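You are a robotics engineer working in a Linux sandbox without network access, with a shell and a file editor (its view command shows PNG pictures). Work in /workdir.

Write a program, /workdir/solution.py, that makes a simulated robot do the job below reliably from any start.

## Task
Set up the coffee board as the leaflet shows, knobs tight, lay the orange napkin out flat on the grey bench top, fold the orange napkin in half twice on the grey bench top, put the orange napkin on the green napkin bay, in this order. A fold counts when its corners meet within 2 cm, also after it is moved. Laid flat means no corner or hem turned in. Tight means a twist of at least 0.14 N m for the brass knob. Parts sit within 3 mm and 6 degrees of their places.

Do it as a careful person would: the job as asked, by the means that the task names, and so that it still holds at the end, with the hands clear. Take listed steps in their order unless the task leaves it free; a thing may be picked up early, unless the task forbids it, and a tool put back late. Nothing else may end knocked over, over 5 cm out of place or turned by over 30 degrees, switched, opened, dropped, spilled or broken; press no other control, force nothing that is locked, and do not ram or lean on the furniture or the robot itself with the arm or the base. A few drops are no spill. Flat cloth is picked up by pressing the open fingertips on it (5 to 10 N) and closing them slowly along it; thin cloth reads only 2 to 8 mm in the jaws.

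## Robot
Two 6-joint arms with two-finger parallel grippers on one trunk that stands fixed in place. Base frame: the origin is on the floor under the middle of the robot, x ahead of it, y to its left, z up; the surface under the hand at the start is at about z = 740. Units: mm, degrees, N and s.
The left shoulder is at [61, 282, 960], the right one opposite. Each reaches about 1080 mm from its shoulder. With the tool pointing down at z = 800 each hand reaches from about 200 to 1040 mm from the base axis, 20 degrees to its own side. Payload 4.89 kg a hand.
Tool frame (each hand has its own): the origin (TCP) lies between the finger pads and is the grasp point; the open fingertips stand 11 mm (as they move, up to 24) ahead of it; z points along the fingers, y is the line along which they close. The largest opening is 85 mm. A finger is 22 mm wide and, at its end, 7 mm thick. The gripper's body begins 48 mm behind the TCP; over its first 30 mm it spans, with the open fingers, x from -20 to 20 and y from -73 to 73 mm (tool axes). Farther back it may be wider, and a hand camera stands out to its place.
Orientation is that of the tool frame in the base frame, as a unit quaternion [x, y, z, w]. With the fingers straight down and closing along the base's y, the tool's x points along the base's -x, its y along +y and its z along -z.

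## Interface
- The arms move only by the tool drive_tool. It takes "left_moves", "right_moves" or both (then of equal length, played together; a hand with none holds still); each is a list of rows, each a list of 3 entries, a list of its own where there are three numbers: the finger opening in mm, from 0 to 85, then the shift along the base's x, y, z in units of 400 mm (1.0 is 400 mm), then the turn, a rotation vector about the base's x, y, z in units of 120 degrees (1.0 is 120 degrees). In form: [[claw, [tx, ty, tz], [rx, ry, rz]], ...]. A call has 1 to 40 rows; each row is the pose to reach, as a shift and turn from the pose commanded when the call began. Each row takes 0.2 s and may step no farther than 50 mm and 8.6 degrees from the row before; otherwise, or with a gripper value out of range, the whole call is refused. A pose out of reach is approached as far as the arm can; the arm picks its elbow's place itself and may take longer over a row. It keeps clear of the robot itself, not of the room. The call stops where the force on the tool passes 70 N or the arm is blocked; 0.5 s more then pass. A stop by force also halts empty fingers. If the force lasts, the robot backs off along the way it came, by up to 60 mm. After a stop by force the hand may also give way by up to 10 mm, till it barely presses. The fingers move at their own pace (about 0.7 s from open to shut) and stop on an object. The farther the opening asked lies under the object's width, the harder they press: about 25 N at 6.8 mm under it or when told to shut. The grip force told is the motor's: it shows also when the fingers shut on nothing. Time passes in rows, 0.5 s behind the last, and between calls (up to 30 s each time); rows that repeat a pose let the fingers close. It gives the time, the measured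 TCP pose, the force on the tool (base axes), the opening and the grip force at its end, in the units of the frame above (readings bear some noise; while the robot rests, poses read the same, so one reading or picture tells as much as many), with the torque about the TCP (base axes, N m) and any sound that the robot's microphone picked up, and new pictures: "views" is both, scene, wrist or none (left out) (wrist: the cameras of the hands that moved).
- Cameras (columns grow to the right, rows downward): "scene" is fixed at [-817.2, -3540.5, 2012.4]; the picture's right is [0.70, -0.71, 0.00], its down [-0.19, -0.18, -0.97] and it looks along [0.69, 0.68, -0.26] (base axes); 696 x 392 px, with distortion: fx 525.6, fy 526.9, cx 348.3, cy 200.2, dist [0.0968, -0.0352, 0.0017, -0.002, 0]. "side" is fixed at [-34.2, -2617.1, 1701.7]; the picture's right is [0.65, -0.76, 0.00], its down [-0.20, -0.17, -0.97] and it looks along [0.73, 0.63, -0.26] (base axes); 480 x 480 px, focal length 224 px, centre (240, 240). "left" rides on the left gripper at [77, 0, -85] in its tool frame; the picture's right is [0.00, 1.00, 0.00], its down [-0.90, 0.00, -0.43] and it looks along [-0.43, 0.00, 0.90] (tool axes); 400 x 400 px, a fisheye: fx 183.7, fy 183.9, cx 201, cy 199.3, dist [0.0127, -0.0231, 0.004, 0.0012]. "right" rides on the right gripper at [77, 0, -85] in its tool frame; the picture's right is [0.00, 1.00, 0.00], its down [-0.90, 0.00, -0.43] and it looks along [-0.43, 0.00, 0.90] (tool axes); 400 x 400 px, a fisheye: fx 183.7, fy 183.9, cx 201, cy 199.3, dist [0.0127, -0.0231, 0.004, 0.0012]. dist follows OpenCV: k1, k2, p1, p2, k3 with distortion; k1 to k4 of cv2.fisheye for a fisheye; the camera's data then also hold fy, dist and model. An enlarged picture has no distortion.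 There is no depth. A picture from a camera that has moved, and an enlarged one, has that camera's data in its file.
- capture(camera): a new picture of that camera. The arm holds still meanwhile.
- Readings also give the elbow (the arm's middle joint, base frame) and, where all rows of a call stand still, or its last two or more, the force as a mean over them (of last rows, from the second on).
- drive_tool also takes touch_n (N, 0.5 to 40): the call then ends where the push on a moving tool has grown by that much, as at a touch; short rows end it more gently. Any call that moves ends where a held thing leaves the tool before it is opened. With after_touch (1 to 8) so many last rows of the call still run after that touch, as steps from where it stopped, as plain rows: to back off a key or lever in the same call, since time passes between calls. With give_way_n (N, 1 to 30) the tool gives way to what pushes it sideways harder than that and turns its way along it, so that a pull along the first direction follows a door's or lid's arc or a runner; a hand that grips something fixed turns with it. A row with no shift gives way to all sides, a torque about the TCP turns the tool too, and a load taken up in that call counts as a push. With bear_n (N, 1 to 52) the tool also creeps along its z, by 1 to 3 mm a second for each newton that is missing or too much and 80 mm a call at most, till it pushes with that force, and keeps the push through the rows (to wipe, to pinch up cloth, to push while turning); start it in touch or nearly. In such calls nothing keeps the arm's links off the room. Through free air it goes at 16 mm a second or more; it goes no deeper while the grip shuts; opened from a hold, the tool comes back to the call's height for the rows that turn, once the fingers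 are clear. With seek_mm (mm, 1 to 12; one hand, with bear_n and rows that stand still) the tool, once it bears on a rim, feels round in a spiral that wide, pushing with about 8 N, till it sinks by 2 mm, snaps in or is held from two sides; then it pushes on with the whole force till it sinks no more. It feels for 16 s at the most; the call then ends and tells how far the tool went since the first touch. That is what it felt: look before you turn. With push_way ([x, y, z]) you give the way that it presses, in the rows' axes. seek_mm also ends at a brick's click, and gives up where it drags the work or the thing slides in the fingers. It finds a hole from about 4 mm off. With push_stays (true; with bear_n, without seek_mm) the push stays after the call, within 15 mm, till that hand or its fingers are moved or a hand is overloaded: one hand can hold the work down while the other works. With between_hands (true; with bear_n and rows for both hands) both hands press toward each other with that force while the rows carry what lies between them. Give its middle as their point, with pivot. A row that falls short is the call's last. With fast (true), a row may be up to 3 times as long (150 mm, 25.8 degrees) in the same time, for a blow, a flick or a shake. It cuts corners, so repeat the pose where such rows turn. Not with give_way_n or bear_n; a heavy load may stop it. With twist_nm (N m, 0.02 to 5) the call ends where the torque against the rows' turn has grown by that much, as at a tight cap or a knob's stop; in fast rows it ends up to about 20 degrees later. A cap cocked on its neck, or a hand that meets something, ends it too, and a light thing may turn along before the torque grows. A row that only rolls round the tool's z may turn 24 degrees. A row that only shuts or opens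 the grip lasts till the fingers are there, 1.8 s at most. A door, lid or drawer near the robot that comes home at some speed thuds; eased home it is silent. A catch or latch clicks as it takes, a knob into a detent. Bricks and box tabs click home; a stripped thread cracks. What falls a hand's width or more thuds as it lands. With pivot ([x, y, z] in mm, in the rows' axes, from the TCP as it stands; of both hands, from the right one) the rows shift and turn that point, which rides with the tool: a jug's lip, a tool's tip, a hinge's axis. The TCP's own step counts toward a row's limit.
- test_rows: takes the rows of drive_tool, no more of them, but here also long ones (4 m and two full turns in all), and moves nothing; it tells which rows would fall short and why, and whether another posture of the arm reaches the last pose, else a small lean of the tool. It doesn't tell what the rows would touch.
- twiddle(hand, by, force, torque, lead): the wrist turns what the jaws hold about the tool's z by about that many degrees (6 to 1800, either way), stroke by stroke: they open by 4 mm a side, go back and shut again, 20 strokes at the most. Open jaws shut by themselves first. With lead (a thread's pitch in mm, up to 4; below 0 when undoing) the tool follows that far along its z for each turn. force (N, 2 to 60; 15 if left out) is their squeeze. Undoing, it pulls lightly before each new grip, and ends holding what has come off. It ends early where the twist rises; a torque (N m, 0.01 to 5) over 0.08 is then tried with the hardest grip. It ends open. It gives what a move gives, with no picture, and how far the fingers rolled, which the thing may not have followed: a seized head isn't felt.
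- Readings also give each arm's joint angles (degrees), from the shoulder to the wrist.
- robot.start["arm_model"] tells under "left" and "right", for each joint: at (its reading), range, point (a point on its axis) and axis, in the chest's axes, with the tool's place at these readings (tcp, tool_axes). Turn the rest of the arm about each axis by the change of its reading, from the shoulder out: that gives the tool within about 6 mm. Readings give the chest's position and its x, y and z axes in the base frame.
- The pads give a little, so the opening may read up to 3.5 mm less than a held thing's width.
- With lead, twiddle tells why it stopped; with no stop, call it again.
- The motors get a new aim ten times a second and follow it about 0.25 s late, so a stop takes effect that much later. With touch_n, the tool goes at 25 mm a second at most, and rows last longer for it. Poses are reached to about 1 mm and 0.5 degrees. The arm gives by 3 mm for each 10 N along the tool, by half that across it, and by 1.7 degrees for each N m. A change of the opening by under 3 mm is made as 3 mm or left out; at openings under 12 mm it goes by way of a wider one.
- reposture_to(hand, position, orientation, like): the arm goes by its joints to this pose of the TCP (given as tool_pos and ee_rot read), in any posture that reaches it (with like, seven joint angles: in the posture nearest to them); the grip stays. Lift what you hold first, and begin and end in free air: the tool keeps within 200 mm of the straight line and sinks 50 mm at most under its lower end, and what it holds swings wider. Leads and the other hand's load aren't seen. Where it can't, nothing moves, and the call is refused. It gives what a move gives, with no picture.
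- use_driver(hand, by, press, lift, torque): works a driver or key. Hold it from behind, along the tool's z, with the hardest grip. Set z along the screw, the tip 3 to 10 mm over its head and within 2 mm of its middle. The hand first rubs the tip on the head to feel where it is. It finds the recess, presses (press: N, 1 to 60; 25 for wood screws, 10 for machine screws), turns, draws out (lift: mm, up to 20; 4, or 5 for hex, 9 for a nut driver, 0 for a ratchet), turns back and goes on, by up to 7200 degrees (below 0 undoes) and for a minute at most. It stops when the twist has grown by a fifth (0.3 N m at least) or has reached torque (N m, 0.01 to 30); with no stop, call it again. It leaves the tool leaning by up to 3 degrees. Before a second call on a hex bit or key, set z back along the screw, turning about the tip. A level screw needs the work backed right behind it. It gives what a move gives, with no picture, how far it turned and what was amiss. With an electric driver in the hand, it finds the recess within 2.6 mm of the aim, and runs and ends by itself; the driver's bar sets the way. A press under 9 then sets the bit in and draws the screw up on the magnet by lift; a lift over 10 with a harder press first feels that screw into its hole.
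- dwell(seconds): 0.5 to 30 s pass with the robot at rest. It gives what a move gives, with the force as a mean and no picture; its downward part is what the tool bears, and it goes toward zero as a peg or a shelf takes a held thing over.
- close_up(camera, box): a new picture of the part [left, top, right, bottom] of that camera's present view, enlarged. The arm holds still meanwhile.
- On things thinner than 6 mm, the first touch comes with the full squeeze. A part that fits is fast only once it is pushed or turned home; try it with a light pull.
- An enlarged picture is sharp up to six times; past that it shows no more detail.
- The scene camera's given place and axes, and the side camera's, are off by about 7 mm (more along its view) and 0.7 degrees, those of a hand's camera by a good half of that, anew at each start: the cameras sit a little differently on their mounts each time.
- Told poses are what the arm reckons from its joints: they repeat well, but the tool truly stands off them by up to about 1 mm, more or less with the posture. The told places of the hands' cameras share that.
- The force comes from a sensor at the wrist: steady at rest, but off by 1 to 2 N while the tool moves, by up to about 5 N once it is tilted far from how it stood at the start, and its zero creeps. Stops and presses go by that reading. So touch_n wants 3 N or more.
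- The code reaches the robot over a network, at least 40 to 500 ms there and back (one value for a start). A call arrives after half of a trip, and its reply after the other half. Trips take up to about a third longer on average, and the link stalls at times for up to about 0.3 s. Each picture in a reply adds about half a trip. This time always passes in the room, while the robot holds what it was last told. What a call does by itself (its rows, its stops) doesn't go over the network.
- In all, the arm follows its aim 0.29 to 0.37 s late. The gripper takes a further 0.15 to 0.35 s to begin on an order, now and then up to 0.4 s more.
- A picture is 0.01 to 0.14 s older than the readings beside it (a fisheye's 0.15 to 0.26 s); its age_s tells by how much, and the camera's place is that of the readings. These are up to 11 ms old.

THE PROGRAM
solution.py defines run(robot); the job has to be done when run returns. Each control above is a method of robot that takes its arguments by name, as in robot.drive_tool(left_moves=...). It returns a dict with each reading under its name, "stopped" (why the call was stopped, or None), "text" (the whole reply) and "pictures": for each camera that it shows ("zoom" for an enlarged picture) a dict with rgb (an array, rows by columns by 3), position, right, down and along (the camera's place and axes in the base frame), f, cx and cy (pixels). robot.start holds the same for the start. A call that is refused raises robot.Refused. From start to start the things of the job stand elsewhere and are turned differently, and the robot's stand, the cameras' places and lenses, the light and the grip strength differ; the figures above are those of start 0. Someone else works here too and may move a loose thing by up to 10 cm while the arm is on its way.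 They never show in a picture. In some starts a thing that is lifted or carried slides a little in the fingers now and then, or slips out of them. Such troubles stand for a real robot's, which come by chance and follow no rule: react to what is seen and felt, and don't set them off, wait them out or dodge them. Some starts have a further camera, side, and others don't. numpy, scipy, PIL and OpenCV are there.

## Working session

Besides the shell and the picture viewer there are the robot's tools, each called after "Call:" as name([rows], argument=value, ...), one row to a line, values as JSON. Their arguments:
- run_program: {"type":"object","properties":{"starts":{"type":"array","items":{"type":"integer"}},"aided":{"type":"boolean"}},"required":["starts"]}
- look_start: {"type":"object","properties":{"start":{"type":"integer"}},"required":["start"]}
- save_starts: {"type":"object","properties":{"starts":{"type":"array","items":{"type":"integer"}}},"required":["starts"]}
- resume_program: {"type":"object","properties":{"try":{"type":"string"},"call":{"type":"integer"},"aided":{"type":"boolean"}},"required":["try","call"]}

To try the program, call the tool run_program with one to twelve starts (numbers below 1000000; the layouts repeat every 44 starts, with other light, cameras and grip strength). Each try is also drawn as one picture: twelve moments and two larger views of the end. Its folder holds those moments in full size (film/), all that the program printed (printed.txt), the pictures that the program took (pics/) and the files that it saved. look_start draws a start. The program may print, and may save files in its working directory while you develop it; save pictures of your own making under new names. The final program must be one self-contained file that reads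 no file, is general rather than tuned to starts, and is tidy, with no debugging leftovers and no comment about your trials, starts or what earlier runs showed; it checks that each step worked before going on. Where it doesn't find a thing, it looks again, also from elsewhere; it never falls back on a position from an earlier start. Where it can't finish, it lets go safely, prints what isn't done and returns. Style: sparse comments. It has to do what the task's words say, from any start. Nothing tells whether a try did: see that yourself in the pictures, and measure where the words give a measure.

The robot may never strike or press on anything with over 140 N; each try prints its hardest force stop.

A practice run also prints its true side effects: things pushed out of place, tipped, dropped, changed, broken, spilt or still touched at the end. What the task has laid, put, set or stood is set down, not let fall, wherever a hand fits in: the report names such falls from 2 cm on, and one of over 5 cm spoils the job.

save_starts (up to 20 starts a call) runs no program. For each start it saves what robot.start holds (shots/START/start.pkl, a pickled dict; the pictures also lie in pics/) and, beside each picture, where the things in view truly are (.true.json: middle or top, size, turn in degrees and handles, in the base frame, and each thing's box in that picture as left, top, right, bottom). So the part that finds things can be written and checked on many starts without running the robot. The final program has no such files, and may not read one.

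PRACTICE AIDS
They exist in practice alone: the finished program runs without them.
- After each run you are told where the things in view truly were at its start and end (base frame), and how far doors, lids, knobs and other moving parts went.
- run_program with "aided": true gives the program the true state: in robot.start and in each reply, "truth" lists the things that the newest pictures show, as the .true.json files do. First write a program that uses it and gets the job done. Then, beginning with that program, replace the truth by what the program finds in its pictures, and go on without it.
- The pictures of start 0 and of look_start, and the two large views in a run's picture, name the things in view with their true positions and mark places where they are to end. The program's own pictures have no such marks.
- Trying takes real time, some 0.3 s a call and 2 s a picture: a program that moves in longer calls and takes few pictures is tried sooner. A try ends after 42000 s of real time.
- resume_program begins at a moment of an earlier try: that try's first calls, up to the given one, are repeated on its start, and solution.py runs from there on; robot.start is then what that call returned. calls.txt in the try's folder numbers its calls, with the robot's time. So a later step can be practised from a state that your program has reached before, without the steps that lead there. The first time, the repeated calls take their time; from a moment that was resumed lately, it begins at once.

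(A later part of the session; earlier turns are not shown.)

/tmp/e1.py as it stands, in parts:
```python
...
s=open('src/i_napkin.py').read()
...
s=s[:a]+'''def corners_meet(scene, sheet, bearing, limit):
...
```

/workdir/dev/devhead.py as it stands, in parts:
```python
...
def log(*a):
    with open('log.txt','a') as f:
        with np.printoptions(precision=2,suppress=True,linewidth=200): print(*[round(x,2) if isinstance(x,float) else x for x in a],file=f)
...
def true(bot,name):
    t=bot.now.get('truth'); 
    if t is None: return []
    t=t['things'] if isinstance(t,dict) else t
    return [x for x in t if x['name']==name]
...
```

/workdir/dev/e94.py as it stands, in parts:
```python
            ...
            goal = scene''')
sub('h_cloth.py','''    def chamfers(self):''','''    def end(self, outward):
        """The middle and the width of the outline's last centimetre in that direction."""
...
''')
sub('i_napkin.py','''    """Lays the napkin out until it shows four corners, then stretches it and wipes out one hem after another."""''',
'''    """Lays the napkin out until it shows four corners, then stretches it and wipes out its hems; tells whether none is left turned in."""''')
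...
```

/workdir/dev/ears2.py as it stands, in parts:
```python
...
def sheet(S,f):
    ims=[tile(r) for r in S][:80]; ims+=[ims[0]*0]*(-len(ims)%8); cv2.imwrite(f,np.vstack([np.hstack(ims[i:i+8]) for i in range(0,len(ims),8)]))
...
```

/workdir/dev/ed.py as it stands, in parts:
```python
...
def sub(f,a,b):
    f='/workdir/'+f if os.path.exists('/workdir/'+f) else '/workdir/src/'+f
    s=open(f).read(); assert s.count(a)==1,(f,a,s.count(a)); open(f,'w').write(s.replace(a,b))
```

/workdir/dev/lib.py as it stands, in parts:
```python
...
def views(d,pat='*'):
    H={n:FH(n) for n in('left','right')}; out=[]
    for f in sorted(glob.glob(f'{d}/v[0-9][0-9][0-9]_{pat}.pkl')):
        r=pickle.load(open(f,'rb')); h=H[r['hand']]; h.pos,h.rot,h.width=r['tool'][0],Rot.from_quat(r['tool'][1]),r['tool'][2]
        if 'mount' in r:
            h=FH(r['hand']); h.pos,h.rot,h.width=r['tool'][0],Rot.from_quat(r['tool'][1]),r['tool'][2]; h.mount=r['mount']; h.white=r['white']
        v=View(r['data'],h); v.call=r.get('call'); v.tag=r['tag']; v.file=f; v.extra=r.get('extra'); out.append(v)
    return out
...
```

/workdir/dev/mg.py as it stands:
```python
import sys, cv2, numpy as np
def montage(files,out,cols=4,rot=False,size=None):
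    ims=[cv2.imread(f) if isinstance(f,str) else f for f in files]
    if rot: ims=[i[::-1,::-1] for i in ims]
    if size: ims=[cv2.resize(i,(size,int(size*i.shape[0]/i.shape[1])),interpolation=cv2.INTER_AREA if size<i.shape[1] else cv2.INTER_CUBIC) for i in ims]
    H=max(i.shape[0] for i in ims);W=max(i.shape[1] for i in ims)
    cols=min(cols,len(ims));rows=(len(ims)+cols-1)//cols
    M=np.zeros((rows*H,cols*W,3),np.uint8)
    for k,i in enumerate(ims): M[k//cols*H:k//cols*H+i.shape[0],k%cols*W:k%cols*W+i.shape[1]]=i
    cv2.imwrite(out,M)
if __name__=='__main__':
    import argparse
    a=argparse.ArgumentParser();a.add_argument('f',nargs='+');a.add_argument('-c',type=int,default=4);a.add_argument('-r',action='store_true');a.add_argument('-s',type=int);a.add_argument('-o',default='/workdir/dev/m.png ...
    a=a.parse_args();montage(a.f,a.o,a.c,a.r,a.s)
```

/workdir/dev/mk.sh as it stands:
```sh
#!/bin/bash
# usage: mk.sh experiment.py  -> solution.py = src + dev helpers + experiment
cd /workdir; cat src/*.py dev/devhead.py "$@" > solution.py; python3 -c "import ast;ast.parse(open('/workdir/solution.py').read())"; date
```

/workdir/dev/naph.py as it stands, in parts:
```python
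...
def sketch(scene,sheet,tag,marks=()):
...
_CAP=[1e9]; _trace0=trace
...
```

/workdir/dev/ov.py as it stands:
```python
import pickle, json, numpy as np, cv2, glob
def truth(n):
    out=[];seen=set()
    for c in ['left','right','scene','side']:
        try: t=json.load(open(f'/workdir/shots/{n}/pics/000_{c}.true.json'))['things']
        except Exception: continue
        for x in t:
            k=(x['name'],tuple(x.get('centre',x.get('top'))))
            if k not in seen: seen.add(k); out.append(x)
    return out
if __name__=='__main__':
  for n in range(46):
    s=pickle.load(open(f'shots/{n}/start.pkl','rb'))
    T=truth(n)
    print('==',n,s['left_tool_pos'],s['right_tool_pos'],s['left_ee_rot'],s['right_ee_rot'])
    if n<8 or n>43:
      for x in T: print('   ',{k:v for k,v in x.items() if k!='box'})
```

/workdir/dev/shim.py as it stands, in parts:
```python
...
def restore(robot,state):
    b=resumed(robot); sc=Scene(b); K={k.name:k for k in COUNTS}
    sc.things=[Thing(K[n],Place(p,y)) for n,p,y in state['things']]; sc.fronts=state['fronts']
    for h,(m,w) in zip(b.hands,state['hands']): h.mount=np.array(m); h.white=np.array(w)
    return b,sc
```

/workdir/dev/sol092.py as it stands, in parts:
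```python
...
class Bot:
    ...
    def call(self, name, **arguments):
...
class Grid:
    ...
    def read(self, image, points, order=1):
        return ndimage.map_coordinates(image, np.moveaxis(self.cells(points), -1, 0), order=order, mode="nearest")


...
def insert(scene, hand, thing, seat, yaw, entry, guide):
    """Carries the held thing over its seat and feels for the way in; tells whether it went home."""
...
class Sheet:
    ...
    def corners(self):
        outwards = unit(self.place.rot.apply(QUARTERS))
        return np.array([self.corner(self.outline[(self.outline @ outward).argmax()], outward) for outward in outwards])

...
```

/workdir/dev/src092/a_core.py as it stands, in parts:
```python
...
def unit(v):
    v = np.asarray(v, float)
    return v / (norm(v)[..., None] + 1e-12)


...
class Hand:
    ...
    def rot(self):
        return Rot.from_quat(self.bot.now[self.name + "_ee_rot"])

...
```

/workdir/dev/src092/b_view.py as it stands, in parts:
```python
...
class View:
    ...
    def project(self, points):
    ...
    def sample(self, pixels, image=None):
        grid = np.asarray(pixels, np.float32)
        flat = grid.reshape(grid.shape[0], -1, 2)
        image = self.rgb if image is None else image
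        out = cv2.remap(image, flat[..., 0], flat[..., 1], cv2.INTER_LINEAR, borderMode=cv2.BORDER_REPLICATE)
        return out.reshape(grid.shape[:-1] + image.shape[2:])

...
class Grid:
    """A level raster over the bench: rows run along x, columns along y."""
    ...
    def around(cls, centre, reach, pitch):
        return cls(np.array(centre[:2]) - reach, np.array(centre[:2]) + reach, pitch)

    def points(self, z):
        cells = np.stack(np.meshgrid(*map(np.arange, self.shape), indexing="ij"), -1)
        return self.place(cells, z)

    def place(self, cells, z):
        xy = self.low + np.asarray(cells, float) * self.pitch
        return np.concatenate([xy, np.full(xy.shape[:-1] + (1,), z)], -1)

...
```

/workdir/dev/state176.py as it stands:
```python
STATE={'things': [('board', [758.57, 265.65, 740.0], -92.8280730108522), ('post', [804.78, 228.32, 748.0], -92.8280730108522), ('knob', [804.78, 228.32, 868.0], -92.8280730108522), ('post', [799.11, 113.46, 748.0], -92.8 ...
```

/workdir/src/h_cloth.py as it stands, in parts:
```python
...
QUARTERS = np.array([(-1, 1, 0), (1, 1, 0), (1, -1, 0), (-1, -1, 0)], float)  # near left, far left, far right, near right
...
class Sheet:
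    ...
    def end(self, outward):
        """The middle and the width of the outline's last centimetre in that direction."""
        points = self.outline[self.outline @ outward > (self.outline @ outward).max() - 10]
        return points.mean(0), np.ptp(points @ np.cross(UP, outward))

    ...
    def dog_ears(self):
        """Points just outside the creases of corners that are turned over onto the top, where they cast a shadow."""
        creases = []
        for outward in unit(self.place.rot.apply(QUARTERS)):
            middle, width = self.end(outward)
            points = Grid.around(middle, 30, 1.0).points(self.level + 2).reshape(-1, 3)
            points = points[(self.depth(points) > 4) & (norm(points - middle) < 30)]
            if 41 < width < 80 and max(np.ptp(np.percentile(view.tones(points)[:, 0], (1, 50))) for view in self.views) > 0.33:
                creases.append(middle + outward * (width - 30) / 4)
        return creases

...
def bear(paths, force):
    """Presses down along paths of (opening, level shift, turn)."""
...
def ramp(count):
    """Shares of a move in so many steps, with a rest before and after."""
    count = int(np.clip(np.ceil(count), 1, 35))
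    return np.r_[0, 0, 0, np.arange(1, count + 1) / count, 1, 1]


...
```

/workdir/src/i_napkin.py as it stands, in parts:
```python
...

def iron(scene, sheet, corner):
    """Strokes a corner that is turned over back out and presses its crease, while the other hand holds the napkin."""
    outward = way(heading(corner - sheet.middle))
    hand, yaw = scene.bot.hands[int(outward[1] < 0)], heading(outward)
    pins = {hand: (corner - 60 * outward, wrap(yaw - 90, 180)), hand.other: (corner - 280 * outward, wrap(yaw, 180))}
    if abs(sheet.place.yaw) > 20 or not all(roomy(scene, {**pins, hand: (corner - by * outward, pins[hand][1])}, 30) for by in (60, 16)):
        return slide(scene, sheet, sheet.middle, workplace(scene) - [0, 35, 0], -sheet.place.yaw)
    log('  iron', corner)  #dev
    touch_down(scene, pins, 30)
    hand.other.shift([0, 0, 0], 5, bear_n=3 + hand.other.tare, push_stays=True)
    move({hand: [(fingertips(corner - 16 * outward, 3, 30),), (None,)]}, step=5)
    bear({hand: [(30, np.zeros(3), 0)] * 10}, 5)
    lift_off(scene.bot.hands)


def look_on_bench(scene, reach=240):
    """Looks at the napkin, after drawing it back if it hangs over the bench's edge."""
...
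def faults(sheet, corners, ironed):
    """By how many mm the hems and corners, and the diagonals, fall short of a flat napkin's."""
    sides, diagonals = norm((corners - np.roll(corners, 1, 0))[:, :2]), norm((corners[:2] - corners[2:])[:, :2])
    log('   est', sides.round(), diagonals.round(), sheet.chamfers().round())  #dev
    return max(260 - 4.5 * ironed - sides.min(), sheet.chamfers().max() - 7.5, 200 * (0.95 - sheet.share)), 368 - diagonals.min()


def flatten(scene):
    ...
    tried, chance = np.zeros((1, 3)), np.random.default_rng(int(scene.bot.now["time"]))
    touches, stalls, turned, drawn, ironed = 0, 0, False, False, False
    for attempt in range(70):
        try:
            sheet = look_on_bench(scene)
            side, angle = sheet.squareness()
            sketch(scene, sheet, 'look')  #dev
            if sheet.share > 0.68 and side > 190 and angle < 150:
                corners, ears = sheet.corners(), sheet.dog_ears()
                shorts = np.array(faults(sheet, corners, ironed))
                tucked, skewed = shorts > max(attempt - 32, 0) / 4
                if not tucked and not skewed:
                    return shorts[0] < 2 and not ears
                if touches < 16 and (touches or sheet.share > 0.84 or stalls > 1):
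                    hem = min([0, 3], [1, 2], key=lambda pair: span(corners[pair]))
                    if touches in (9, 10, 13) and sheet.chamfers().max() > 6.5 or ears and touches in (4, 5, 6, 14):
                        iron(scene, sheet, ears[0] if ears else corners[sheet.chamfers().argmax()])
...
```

View /workdir/dev/m3.png

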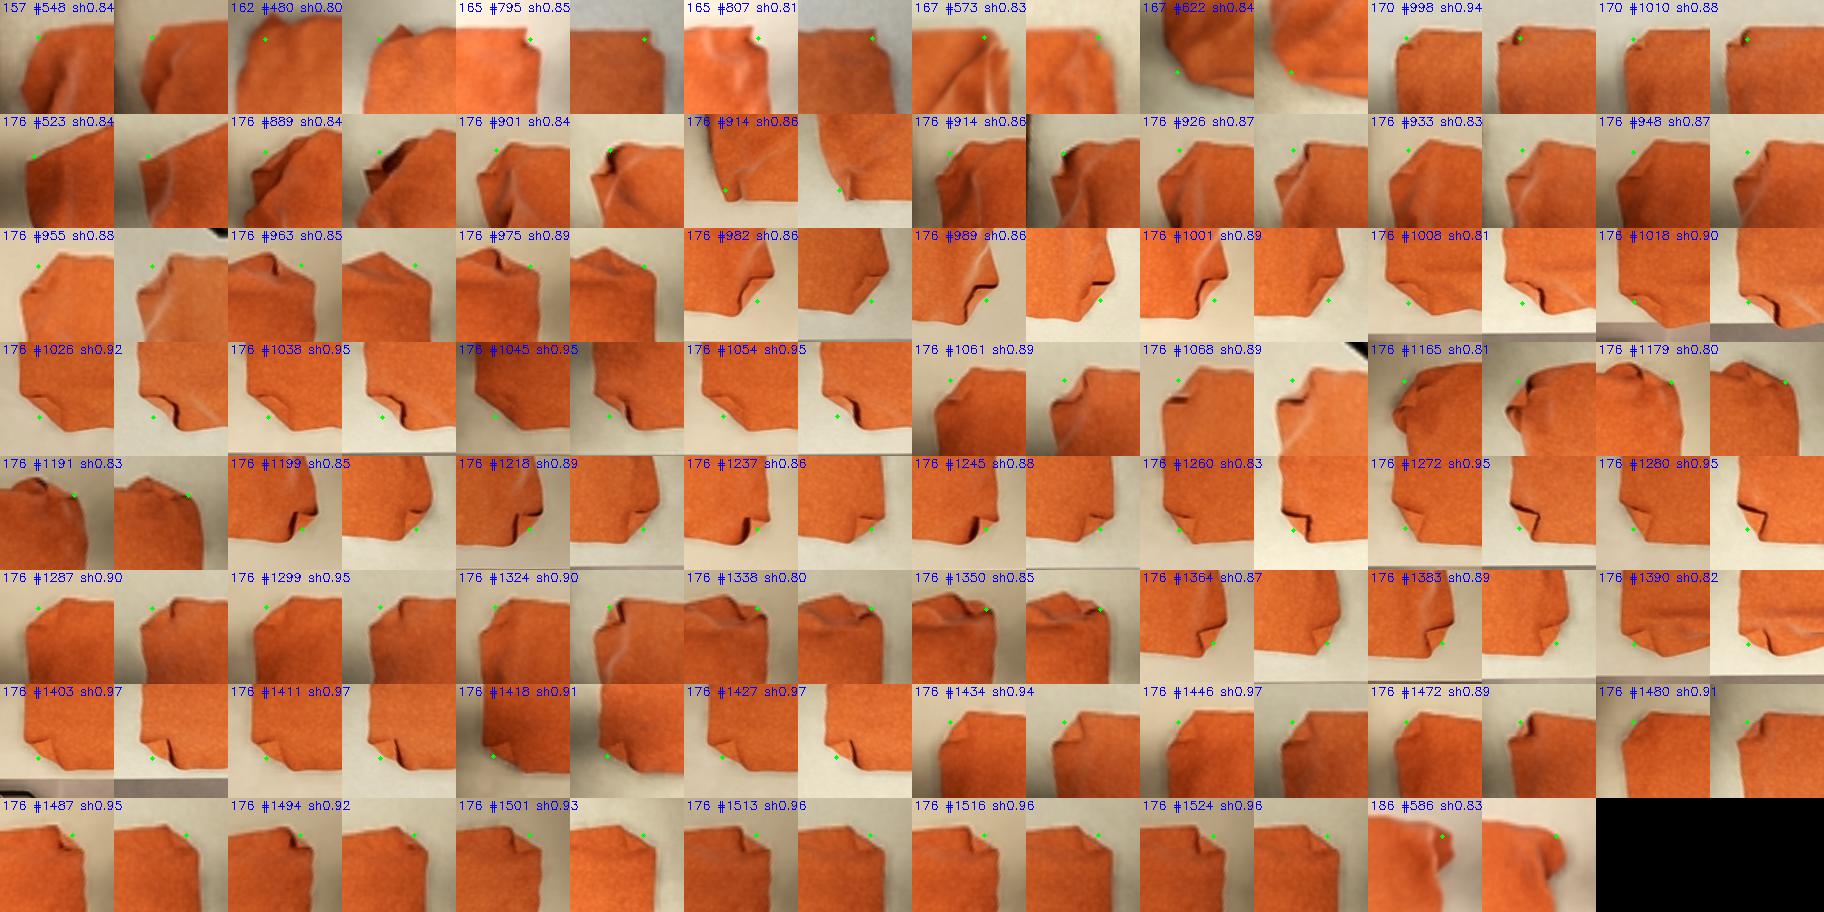

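```bash
cd /workdir && python3 - <<'E'
import sys; sys.path.insert(0,'/workdir/dev')
from ed import sub
sub('i_napkin.py','corners, ears = sheet.corners(), sheet.dog_ears()','corners, ears = sheet.corners(), sheet.dog_ears() * int(sheet.share > 0.875)')
E
cat > dev/n5.py <<'E'
import traceback
def run(robot):
    b,sc=restore(robot,STATE); _CAP[0]=b.now['time']+300
    b.call('capture',camera='left'); sc.napkin=np.array(true(b,'orange napkin')[0]['own_corners']).mean(0)
    try:
        for _ in range(4):
            sh=look_on_bench(sc); ears=sh.dog_ears(); sketch(sc,sh,'look',ears); log('ears',ears,faults(sh,sh.corners(),True))
            if not ears: break
            iron(sc,sh,ears[0])
    except Exception as e: log('TROUBLE',traceback.format_exc()[-600:])
    print(open('log.txt').read())
E
dev/mk.sh dev/naph.py dev/shim.py dev/state176.py dev/n5.py; sed -n 958,964p runs/093_start176/calls.txt; python3 -c "
import solution as s; print(s.STATE['fronts'])"
```

```text
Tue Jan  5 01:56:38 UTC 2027
958 2269.5 s drive_tool
959 2271.2 s drive_tool
960 2275.7 s drive_tool
961 2275.8 s close_up
962 2275.9 s close_up
963 2280.6 s drive_tool
964 2283.2 s drive_tool
[472.0]
```

Call:
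resume_program(try="093_start176", call=962, aided=true)

```text
start 176: the program ran to its end; ended at 2339 s after 39 calls; force stops 0; side effects: none; picture: runs/095_start176/film.png
truly, at the start (base frame, mm): coffee board middle [759.0, 265.0, 753.0], turned -93.0 degrees; stand bridge middle [826.0, -71.0, 745.0], turned -97.0 degrees; coffee dripper middle [536.0, 181.0, 771.0], turned 98.0 degrees; stand post middle [753.0, -211.0, 811.0], turned -98.0 degrees; stand post middle [745.0, -266.0, 811.0], turned -98.0 degrees; mesh filter middle [588.0, 301.0, 762.0], turned -90.0 degrees; enamel mug middle [655.0, 616.0, 770.0], turned 142.0 degrees; sugar pot middle [586.0, 405.0, 760.0], turned -62.0 degrees; milk pot middle [557.0, 95.0, 767.0], turned 105.0 degrees; small water glass middle [548.0, 22.0, 771.0], turned 79.0 degrees; sugar pot lid middle [559.0, 484.0, 752.0], turned -28.0 degrees; brass knob middle [649.0, -250.0, 748.0], turned -103.0 degrees; brass knob middle [765.0, -371.0, 748.0], turned -37.0 degrees; orange napkin middle [670.0, -99.0, 757.0], its own corners [[773.0, -19.0, 746.0], [762.0, -67.0, 742.0], [583.0, -179.0, 741.0], [547.0, -65.0, 741.0]], 35% lying open; grey bench top top [830.0, 50.0, 740.0], turned -90.0 degrees; green napkin bay top [764.0, 363.0, 748.0], turned -93.0 degrees
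truly, at the end (base frame, mm): coffee board middle [759.0, 265.0, 753.0], turned -93.0 degrees; stand bridge middle [802.0, 170.0, 863.0], turned -92.0 degrees; coffee dripper middle [803.0, 170.0, 887.0], turned 158.0 degrees; stand post middle [805.0, 227.0, 813.0], turned 175.0 degrees; stand post middle [799.0, 113.0, 813.0], turned 85.0 degrees; mesh filter middle [803.0, 170.0, 898.0], turned -63.0 degrees; enamel mug middle [792.0, 170.0, 778.0], turned -96.0 degrees; sugar pot middle [699.0, 237.0, 768.0], turned -63.0 degrees; milk pot middle [697.0, 172.0, 775.0], turned 72.0 degrees; small water glass middle [693.0, 110.0, 779.0], turned 136.0 degrees; sugar pot lid middle [700.0, 237.0, 793.0], turned -106.0 degrees; brass knob middle [799.0, 113.0, 876.0], turned -57.0 degrees; brass knob middle [805.0, 227.0, 876.0], turned -85.0 degrees; orange napkin middle [661.0, -152.0, 743.0], its own corners [[793.0, -8.0, 742.0], [537.0, -38.0, 759.0], [592.0, -283.0, 741.0], [800.0, -282.0, 741.0]], 92% lying open; grey bench top top [830.0, 50.0, 740.0], turned -90.0 degrees; green napkin bay top [765.0, 363.0, 748.0], turned -93.0 degrees
s1 t2277 c4 look sh 0.93 size [273,275] yaw 2 at [666,-153] sq [232,128] | open 0.91 sides [247,234,211,273] diag 343 338 z [2,2,1,1]
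   est [261. 240. 271. 232.] [350. 361.] [24.  1.  6.  3.]
ears [array([541.9 , -40.75, 740.  ])] (np.float64(23.843120995433537), np.float64(17.98289464706579))
  iron [541.9  -40.75 740.  ]
s2 t2293 c13 look sh 0.93 size [272,274] yaw 2 at [667,-154] sq [232,140] | open 0.91 sides [256,247,211,273] diag 343 353 z [2,18,1,1]
   est [261. 253. 270. 232.] [359. 359.] [14.  1.  5.  4.]
ears [array([538.92, -37.74, 740.  ])] (np.float64(23.640234466106335), np.float64(9.097445299009053))
  iron [538.92 -37.74 740.  ]
s3 t2309 c22 look sh 0.93 size [272,274] yaw 2 at [667,-155] sq [232,138] | open 0.92 sides [257,249,211,273] diag 343 356 z [2,19,1,1]
   est [261. 256. 269. 232.] [360. 359.] [13.  1.  5.  4.]
ears [array([537.13, -36.67, 740.  ])] (np.float64(23.80503326602394), np.float64(8.845456064266159))
  iron [537.13 -36.67 740.  ]
s4 t2326 c31 look sh 0.93 size [273,273] yaw 3 at [669,-156] sq [232,138] | open 0.92 sides [257,250,211,273] diag 343 356 z [2,19,1,1]
   est [262. 258. 270. 232.] [363. 360.] [12.  2.  4.  3.]
ears [array([536.51, -37.19, 740.  ])] (np.float64(23.989483743225094), np.float64(8.362835534124997))
  iron [536.51 -37.19 740.  ]
```

```bash
cd /workdir && ls runs | tail -3 && ls runs/095_start176 && python3 - <<'E'
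import cv2,glob,numpy as np
exec(open('/workdir/dev/lib.py').read())
top=np.hstack([cv2.imread(f)[:300,:300] for f in sorted(glob.glob('runs/095_start176/s0*_look.png'))])
vs=views('runs/095_start176','sheet_look'); g=Grid.around((550,-48),50,1/3); P=g.points(742)
c=[np.clip(v.sample(v.project(P))[:300,:300][::-1,::-1,::-1],0,255).astype(np.uint8) for v in vs]
cv2.imwrite('dev/m3.png',np.vstack([top,np.hstack(c[::2]),np.hstack(c[1::2])]))
E
```

```text
093_start185
093_start186
095_start176
calls.txt
film
film.png
log.txt
pics
printed.txt
s01_look.png
s02_look.png
s03_look.png
s04_look.png
solution.py
trace.txt
v001_sheet_look.pkl
v002_sheet_look.pkl
v003_sheet_look.pkl
v004_sheet_look.pkl
v005_sheet_look.pkl
v006_sheet_look.pkl
v007_sheet_look.pkl
v008_sheet_look.pkl
```

View /workdir/dev/m3.png

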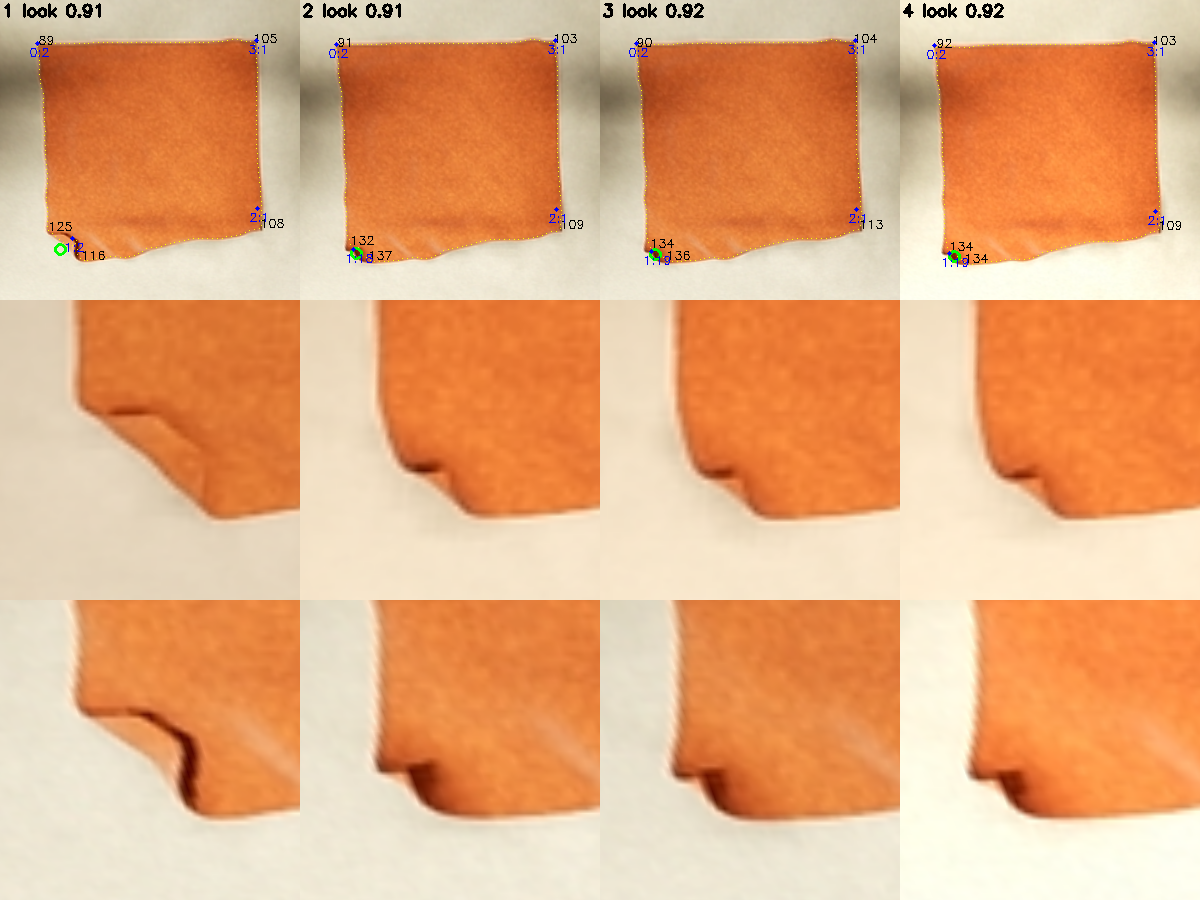

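```bash
cd /workdir && python3 - <<'E'
import sys; sys.path.insert(0,'/workdir/dev')
from ed import sub
sub('h_cloth.py','creases.append(middle + outward * (width - 30) / 4)','creases.append(middle + outward * (width / 2 - 9))')
E
cat > dev/ev.py <<'E'
exec(open('/workdir/dev/lib.py').read())
d=sorted(glob.glob('/workdir/runs/*_start176'))[-1]
top=np.hstack([cv2.imread(f)[:300,:300] for f in sorted(glob.glob(d+'/s0*_look.png'))])
vs=views(d,'sheet_look'); g=Grid.around((545,-43),50,1/3); P=g.points(742)
c=[np.clip(v.sample(v.project(P))[:300,:300][::-1,::-1,::-1],0,255).astype(np.uint8) for v in vs]
cv2.imwrite('/workdir/dev/m3.png',np.vstack([top,np.hstack(c[::2]),np.hstack(c[1::2])]))
E
dev/mk.sh dev/naph.py dev/shim.py dev/state176.py dev/n5.py
```

```text
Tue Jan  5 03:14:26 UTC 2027
```

Call:
resume_program(try="093_start176", call=962, aided=true)

```text
start 176: the program ran to its end; ended at 2326 s after 33 calls; force stops 0; side effects: none; picture: runs/096_start176/film.png
truly, at the start (base frame, mm): coffee board middle [759.0, 265.0, 753.0], turned -93.0 degrees; stand bridge middle [826.0, -71.0, 745.0], turned -97.0 degrees; coffee dripper middle [536.0, 181.0, 771.0], turned 98.0 degrees; stand post middle [753.0, -211.0, 811.0], turned -98.0 degrees; stand post middle [745.0, -266.0, 811.0], turned -98.0 degrees; mesh filter middle [588.0, 301.0, 762.0], turned -90.0 degrees; enamel mug middle [655.0, 616.0, 770.0], turned 142.0 degrees; sugar pot middle [586.0, 405.0, 760.0], turned -62.0 degrees; milk pot middle [557.0, 95.0, 767.0], turned 105.0 degrees; small water glass middle [548.0, 22.0, 771.0], turned 79.0 degrees; sugar pot lid middle [559.0, 484.0, 752.0], turned -28.0 degrees; brass knob middle [649.0, -250.0, 748.0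], turned -103.0 degrees; brass knob middle [765.0, -371.0, 748.0], turned -37.0 degrees; orange napkin middle [670.0, -99.0, 757.0], its own corners [[773.0, -19.0, 746.0], [762.0, -67.0, 742.0], [583.0, -179.0, 741.0], [547.0, -65.0, 741.0]], 35% lying open; grey bench top top [830.0, 50.0, 740.0], turned -90.0 degrees; green napkin bay top [764.0, 363.0, 748.0], turned -93.0 degrees
truly, at the end (base frame, mm): coffee board middle [759.0, 265.0, 753.0], turned -93.0 degrees; stand bridge middle [802.0, 170.0, 863.0], turned -92.0 degrees; coffee dripper middle [803.0, 170.0, 887.0], turned 158.0 degrees; stand post middle [805.0, 227.0, 813.0], turned 175.0 degrees; stand post middle [799.0, 113.0, 813.0], turned 85.0 degrees; mesh filter middle [803.0, 170.0, 898.0], turned -63.0 degrees; enamel mug middle [792.0, 170.0, 778.0], turned -96.0 degrees; sugar pot middle [699.0, 237.0, 768.0], turned -63.0 degrees; milk pot middle [697.0, 172.0, 775.0], turned 72.0 degrees; small water glass middle [693.0, 110.0, 779.0], turned 136.0 degrees; sugar pot lid middle [700.0, 237.0, 793.0], turned -106.0 degrees; brass knob middle [799.0, 113.0, 876.0], turned -57.0 degrees; brass knob middle [805.0, 227.0, 876.0], turned -85.0 degrees; orange napkin middle [665.0, -155.0, 742.0], its own corners [[797.0, -11.0, 742.0], [541.0, -42.0, 763.0], [593.0, -287.0, 741.0], [804.0, -285.0, 741.0]], 92% lying open; grey bench top top [830.0, 50.0, 740.0], turned -90.0 degrees; green napkin bay top [765.0, 363.0, 748.0], turned -93.0 degrees
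s1 t2277 c4 look sh 0.92 size [273,275] yaw 2 at [666,-153] sq [232,127] | open 0.91 sides [247,234,211,273] diag 343 338 z [2,2,1,1]
   est [265. 236. 271. 232.] [350. 361.] [24.  1.  5.  3.]
ears [array([529.56, -29.52, 740.  ])] (np.float64(23.526603923710894), np.float64(17.747233238650892))
  iron [529.56 -29.52 740.  ]
s2 t2293 c13 look sh 0.93 size [273,274] yaw 3 at [667,-156] sq [233,144] | open 0.92 sides [255,245,211,274] diag 343 352 z [2,12,1,1]
   est [256. 253. 270. 233.] [356. 360.] [18.  1.  6.  3.]
ears [array([525.54, -29.13, 740.  ])] (np.float64(22.733201833131602), np.float64(12.451916526206276))
  iron [525.54 -29.13 740.  ]
s3 t2310 c22 look sh 0.93 size [272,275] yaw 2 at [665,-153] sq [231,137] | open 0.92 sides [258,250,211,274] diag 343 357 z [2,22,1,1]
   est [263. 256. 271. 232.] [363. 360.] [13.  0.  6.  4.]
ears [array([527.69, -27.46, 740.  ])] (np.float64(23.10002028467764), np.float64(8.17845799672483))
  iron [527.69 -27.46 740.  ]
s4 t2326 c31 look sh 0.93 size [272,274] yaw 2 at [665,-153] sq [232,139] | open 0.92 sides [259,251,211,274] diag 343 359 z [2,23,1,1]
   est [263. 256. 270. 232.] [363. 360.] [13.  1.  7.  2.]
ears [] (np.float64(23.30662838519362), np.float64(8.349940168703938))
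```

```bash
cd /workdir && python3 dev/ev.py; cut -c1-220 runs/096_start176/trace.txt | sed -n 5,21p
```

```text
5 t=2281.0 rt=5 drive_tool {} left [575.3, -68.5, 814.9] w=29.6 F=[-0.4, -0.2, 0.5] right [742.1, -211.1, 814.9] w=30.4 F=[-0.6, 0.0, 0.6]  ['head pan, tilt: [3.6, 45.8]']
6 t=2282.4 rt=7 drive_tool {} left [575.5, -68.5, 766.9] w=29.6 F=[-0.3, -0.5, 0.0] right [741.9, -211.4, 767.3] w=30.4 F=[-0.2, 0.0, 0.2]  ['head pan, tilt: [3.6, 45.8]']
7 t=2284.1 rt=10 drive_tool {'bear_n': np.float64(3.3), 'push_stays': True} right [742.1, -211.1, 764.8] w=30.4 F=[-1.4, 0.2, 4.5]  ['head pan, tilt: [3.6, 45.8]']
8 t=2286.8 rt=17 drive_tool {} left [541.5, -39.7, 767.0] w=29.6 F=[-0.4, -0.6, 0.1]  ['head pan, tilt: [3.6, 45.8]']
9 t=2289.4 rt=23 drive_tool {'bear_n': np.float64(5.25)} left [541.9, -40.5, 764.2] w=29.9 F=[-1.3, 0.1, 4.1]  ['head pan, tilt: [3.6, 45.8]']
10 t=2291.1 rt=25 drive_tool {} left [541.2, -39.6, 821.7] w=29.6 F=[-0.5, -0.6, -0.2] right [742.2, -211.3, 823.1] w=30.4 F=[-0.1, 0.3, 0.4]  ['head pan, tilt: [3.6, 45.8]']
11 t=2293.8 rt=27 drive_tool {} left [693.6, -3.7, 1040.3] w=85.2 F=[-0.7, -0.6, -0.4] right [694.3, -303.8, 1040.6] w=84.8 F=[-0.2, 0.3, -0.1]  ['head pan, tilt: [3.6, 45.8]']
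12 t=2293.8 rt=28 close_up {'camera': 'left', 'box': [48, 39, 247, 237]}  
13 t=2293.8 rt=28 close_up {'camera': 'right', 'box': [152, 40, 350, 238]}  
14 t=2297.1 rt=31 drive_tool {} left [572.2, -67.6, 814.7] w=29.9 F=[-0.2, -0.6, 0.3] right [740.5, -209.0, 814.4] w=29.9 F=[-0.5, -0.1, 0.6]  ['head pan, tilt: [3.6, 45.8]']
15 t=2298.6 rt=32 drive_tool {} left [571.8, -67.6, 767.7] w=29.9 F=[-0.6, -0.9, 0.3] right [739.5, -208.8, 766.8] w=29.9 F=[-0.6, 0.2, 0.4]  ['head pan, tilt: [3.6, 45.8]']
16 t=2300.2 rt=36 drive_tool {'bear_n': np.float64(3.45), 'push_stays': True} right [739.9, -208.7, 764.7] w=29.9 F=[-1.0, -0.1, 4.6]  ['head pan, tilt: [3.6, 45.8]']
17 t=2302.9 rt=43 drive_tool {} left [537.4, -39.4, 766.7] w=29.9 F=[-0.4, -0.7, 0.0]  ['head pan, tilt: [3.6, 45.8]']
18 t=2305.5 rt=49 drive_tool {'bear_n': np.float64(5.275)} left [537.7, -39.7, 764.4] w=30.4 F=[-1.4, -0.5, 5.2]  ['head pan, tilt: [3.6, 45.8]']
19 t=2307.2 rt=53 drive_tool {} left [537.8, -39.4, 822.4] w=29.9 F=[-0.5, -0.6, -0.7] right [739.1, -209.1, 823.5] w=29.9 F=[-0.5, 0.0, 0.0]  ['head pan, tilt: [3.6, 45.8]']
20 t=2310.1 rt=56 drive_tool {} left [692.3, -2.6, 1040.1] w=85.2 F=[-0.7, -0.7, 0.0] right [692.8, -302.3, 1040.2] w=85.2 F=[-0.6, -0.1, 0.3]  ['head pan, tilt: [3.6, 45.8]']
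21 t=2310.1 rt=56 close_up {'camera': 'left', 'box': [50, 39, 248, 237]}  
```

View /workdir/dev/m3.png

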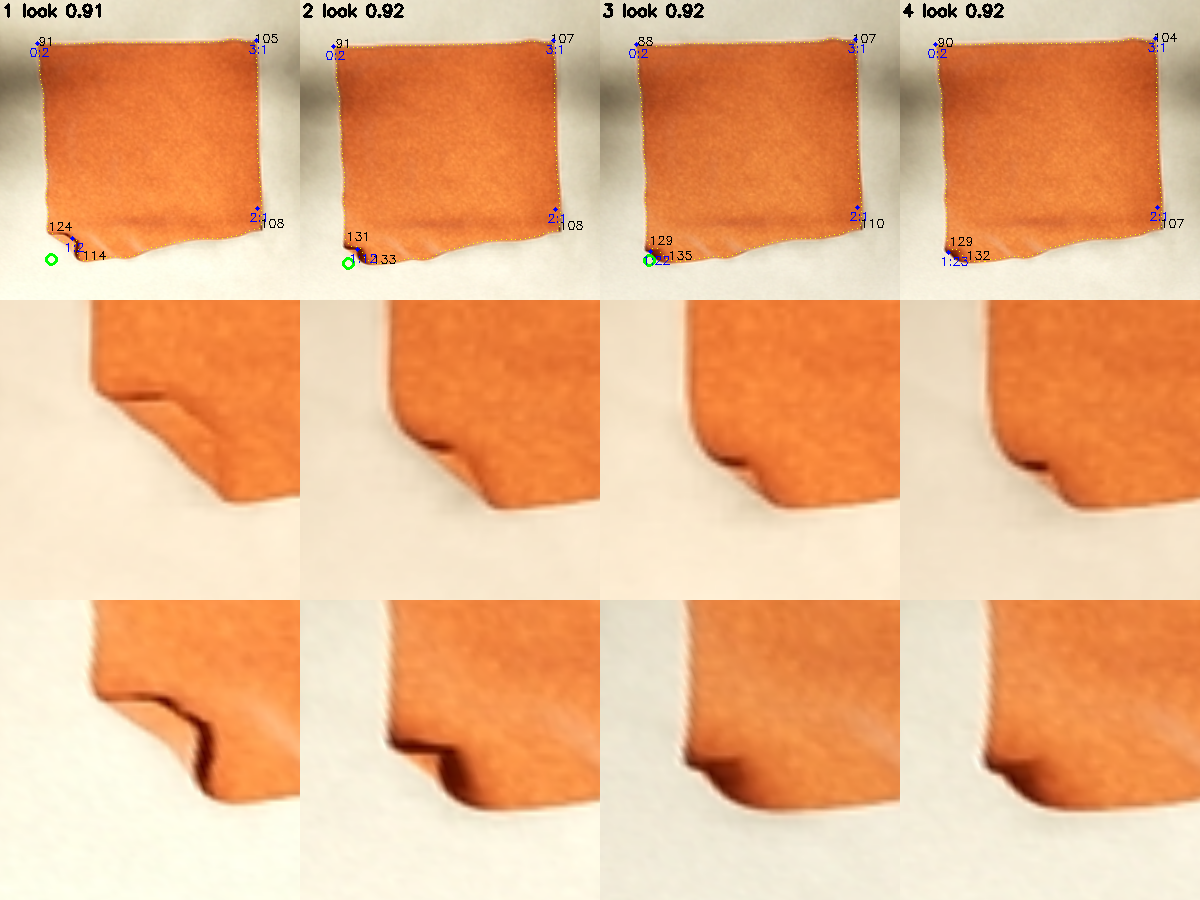

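```bash
cd /workdir && python3 - <<'E'
import sys; sys.path.insert(0,'/workdir/dev')
from ed import sub
sub('i_napkin.py','def iron(scene, sheet, corner):','def iron(scene, sheet, corner, arch=0):')
sub('i_napkin.py','''    bear({hand: [(30, np.zeros(3), 0)] * 10}, 5)
''','''    # Closing the fingers part way arches the cloth against its curl.
    bear({hand: [(30 - arch * share, np.zeros(3), 0) for share in np.r_[ramp(4), ramp(4)[:0:-1]]]}, 5)
''')
E
sed -i 's/iron(sc,sh,ears\[0\])/iron(sc,sh,ears[0],16)/' dev/n5.py
dev/mk.sh dev/naph.py dev/shim.py dev/state176.py dev/n5.py
```

```text
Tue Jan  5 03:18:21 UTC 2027
```

Call:
resume_program(try="093_start176", call=962, aided=true)

```text
start 176: the program ran to its end; ended at 2296 s after 15 calls; force stops 0; side effects: none; picture: runs/097_start176/film.png
truly, at the start (base frame, mm): coffee board middle [759.0, 265.0, 753.0], turned -93.0 degrees; stand bridge middle [826.0, -71.0, 745.0], turned -97.0 degrees; coffee dripper middle [536.0, 181.0, 771.0], turned 98.0 degrees; stand post middle [753.0, -211.0, 811.0], turned -98.0 degrees; stand post middle [745.0, -266.0, 811.0], turned -98.0 degrees; mesh filter middle [588.0, 301.0, 762.0], turned -90.0 degrees; enamel mug middle [655.0, 616.0, 770.0], turned 142.0 degrees; sugar pot middle [586.0, 405.0, 760.0], turned -62.0 degrees; milk pot middle [557.0, 95.0, 767.0], turned 105.0 degrees; small water glass middle [548.0, 22.0, 771.0], turned 79.0 degrees; sugar pot lid middle [559.0, 484.0, 752.0], turned -28.0 degrees; brass knob middle [649.0, -250.0, 748.0], turned -103.0 degrees; brass knob middle [765.0, -371.0, 748.0], turned -37.0 degrees; orange napkin middle [670.0, -99.0, 757.0], its own corners [[773.0, -19.0, 746.0],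 [762.0, -67.0, 742.0], [583.0, -179.0, 741.0], [547.0, -65.0, 741.0]], 35% lying open; grey bench top top [830.0, 50.0, 740.0], turned -90.0 degrees; green napkin bay top [764.0, 363.0, 748.0], turned -93.0 degrees
truly, at the end (base frame, mm): coffee board middle [759.0, 265.0, 753.0], turned -93.0 degrees; stand bridge middle [802.0, 170.0, 863.0], turned -92.0 degrees; coffee dripper middle [803.0, 170.0, 887.0], turned 158.0 degrees; stand post middle [805.0, 227.0, 813.0], turned 175.0 degrees; stand post middle [799.0, 113.0, 813.0], turned 85.0 degrees; mesh filter middle [803.0, 170.0, 898.0], turned -63.0 degrees; enamel mug middle [792.0, 170.0, 778.0], turned -96.0 degrees; sugar pot middle [699.0, 237.0, 768.0], turned -63.0 degrees; milk pot middle [697.0, 172.0, 775.0], turned 72.0 degrees; small water glass middle [693.0, 110.0, 779.0], turned 136.0 degrees; sugar pot lid middle [700.0, 237.0, 793.0], turned -106.0 degrees; brass knob middle [799.0, 113.0, 876.0], turned -57.0 degrees; brass knob middle [805.0, 227.0, 876.0], turned -85.0 degrees; orange napkin middle [665.0, -154.0, 743.0], its own corners [[797.0, -10.0, 742.0], [546.0, -46.0, 750.0], [593.0, -285.0, 741.0], [803.0, -285.0, 741.0]], 92% lying open; grey bench top top [830.0, 50.0, 740.0], turned -90.0 degrees; green napkin bay top [765.0, 363.0, 748.0], turned -93.0 degrees
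s1 t2277 c4 look sh 0.92 size [273,275] yaw 2 at [666,-153] sq [232,126] | open 0.91 sides [247,234,211,273] diag 343 338 z [2,2,1,1]
   est [265. 236. 271. 232.] [350. 361.] [23.  1.  5.  3.]
ears [array([529.56, -30.14, 740.  ])] (np.float64(23.774518982920114), np.float64(17.89761262357399))
  iron [529.56 -30.14 740.  ]
s2 t2295 c13 look sh 0.93 size [270,275] yaw 2 at [665,-152] sq [232,143] | open 0.92 sides [254,244,210,275] diag 342 351 z [2,10,1,1]
   est [260. 247. 270. 230.] [355. 357.] [17.  1.  6.  3.]
ears [] (np.float64(25.998673077383586), np.float64(12.567194466369983))
```

```bash
cd /workdir && python3 dev/ev.py
```

```text
(no output)
```

View /workdir/dev/m3.png

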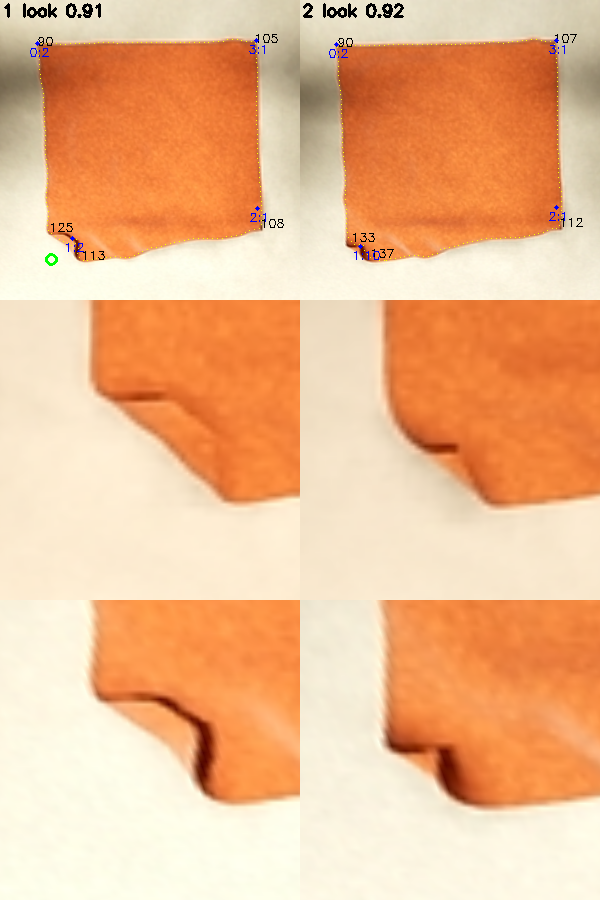

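```bash
cd /workdir && cat > dev/n5.py <<'E'
import traceback
def run(robot):
    b,sc=restore(robot,STATE); _CAP[0]=b.now['time']+300
    b.call('capture',camera='left'); sc.napkin=np.array(true(b,'orange napkin')[0]['own_corners']).mean(0)
    try:
        for i in range(4):
            sh=look_on_bench(sc); o=unit(sh.place.rot.apply(QUARTERS[0])); m,w=sh.end(o); e=m+o*(w/2-16); sketch(sc,sh,'look',[e]); log('ears',len(sh.dog_ears()),w)
            if i==3 or w<33: break
            iron(sc,sh,e,20)
    except Exception as e: log('TROUBLE',traceback.format_exc()[-600:])
    print(open('log.txt').read())
E
dev/mk.sh dev/naph.py dev/shim.py dev/state176.py dev/n5.py
```

```text
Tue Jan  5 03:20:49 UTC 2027
```

Call:
resume_program(try="093_start176", call=962, aided=true)

```text
start 176: the program ran to its end; ended at 2338 s after 33 calls; force stops 0; side effects: none; picture: runs/098_start176/film.png
truly, at the start (base frame, mm): coffee board middle [759.0, 265.0, 753.0], turned -93.0 degrees; stand bridge middle [826.0, -71.0, 745.0], turned -97.0 degrees; coffee dripper middle [536.0, 181.0, 771.0], turned 98.0 degrees; stand post middle [753.0, -211.0, 811.0], turned -98.0 degrees; stand post middle [745.0, -266.0, 811.0], turned -98.0 degrees; mesh filter middle [588.0, 301.0, 762.0], turned -90.0 degrees; enamel mug middle [655.0, 616.0, 770.0], turned 142.0 degrees; sugar pot middle [586.0, 405.0, 760.0], turned -62.0 degrees; milk pot middle [557.0, 95.0, 767.0], turned 105.0 degrees; small water glass middle [548.0, 22.0, 771.0], turned 79.0 degrees; sugar pot lid middle [559.0, 484.0, 752.0], turned -28.0 degrees; brass knob middle [649.0, -250.0, 748.0], turned -103.0 degrees; brass knob middle [765.0, -371.0, 748.0], turned -37.0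 degrees; orange napkin middle [670.0, -99.0, 757.0], its own corners [[773.0, -19.0, 746.0], [762.0, -67.0, 742.0], [583.0, -179.0, 741.0], [547.0, -65.0, 741.0]], 35% lying open; grey bench top top [830.0, 50.0, 740.0], turned -90.0 degrees; green napkin bay top [764.0, 363.0, 748.0], turned -93.0 degrees
truly, at the end (base frame, mm): coffee board middle [759.0, 265.0, 753.0], turned -93.0 degrees; stand bridge middle [802.0, 170.0, 863.0], turned -92.0 degrees; coffee dripper middle [803.0, 170.0, 887.0], turned 158.0 degrees; stand post middle [805.0, 227.0, 813.0], turned 175.0 degrees; stand post middle [799.0, 113.0, 813.0], turned 85.0 degrees; mesh filter middle [803.0, 170.0, 898.0], turned -63.0 degrees; enamel mug middle [792.0, 170.0, 778.0], turned -96.0 degrees; sugar pot middle [699.0, 237.0, 768.0], turned -63.0 degrees; milk pot middle [697.0, 172.0, 775.0], turned 72.0 degrees; small water glass middle [693.0, 110.0, 779.0], turned 136.0 degrees; sugar pot lid middle [700.0, 237.0, 793.0], turned -106.0 degrees; brass knob middle [799.0, 113.0, 876.0], turned -57.0 degrees; brass knob middle [805.0, 227.0, 876.0], turned -85.0 degrees; orange napkin middle [632.0, -127.0, 743.0], its own corners [[766.0, -6.0, 742.0], [517.0, -8.0, 750.0], [567.0, -244.0, 741.0], [758.0, -270.0, 741.0]], 83% lying open; grey bench top top [830.0, 50.0, 740.0], turned -90.0 degrees; green napkin bay top [765.0, 363.0, 748.0], turned -93.0 degrees
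s1 t2277 c4 look sh 0.92 size [273,275] yaw 2 at [666,-153] sq [232,126] | open 0.91 sides [247,234,211,273] diag 343 338 z [2,2,1,1]
ears 1 72.32
  iron [534.67 -34.88 740.  ]
s2 t2296 c13 look sh 0.93 size [269,275] yaw 2 at [665,-153] sq [231,124] | open 0.92 sides [258,251,210,275] diag 340 361 z [2,9,1,1]
ears 0 39.83
  iron [533.74 -33.88 740.  ]
s3 t2314 c22 look sh 0.63 size [245,248] yaw -3 at [649,-147] sq [173,119] | open 0.63 sides [215,220,149,249] diag 268 317 z [2,8,1,1]
ears 0 35.2
  iron [542.49 -26.9  740.  ]
s4 t2337 c31 look sh 0.84 size [262,277] yaw -1 at [632,-129] sq [221,132] | open 0.83 sides [249,241,193,264] diag 310 356 z [2,10,1,1]
ears 0 40.65
```

```bash
cd /workdir && python3 dev/ev.py
```

```text
(no output)
```

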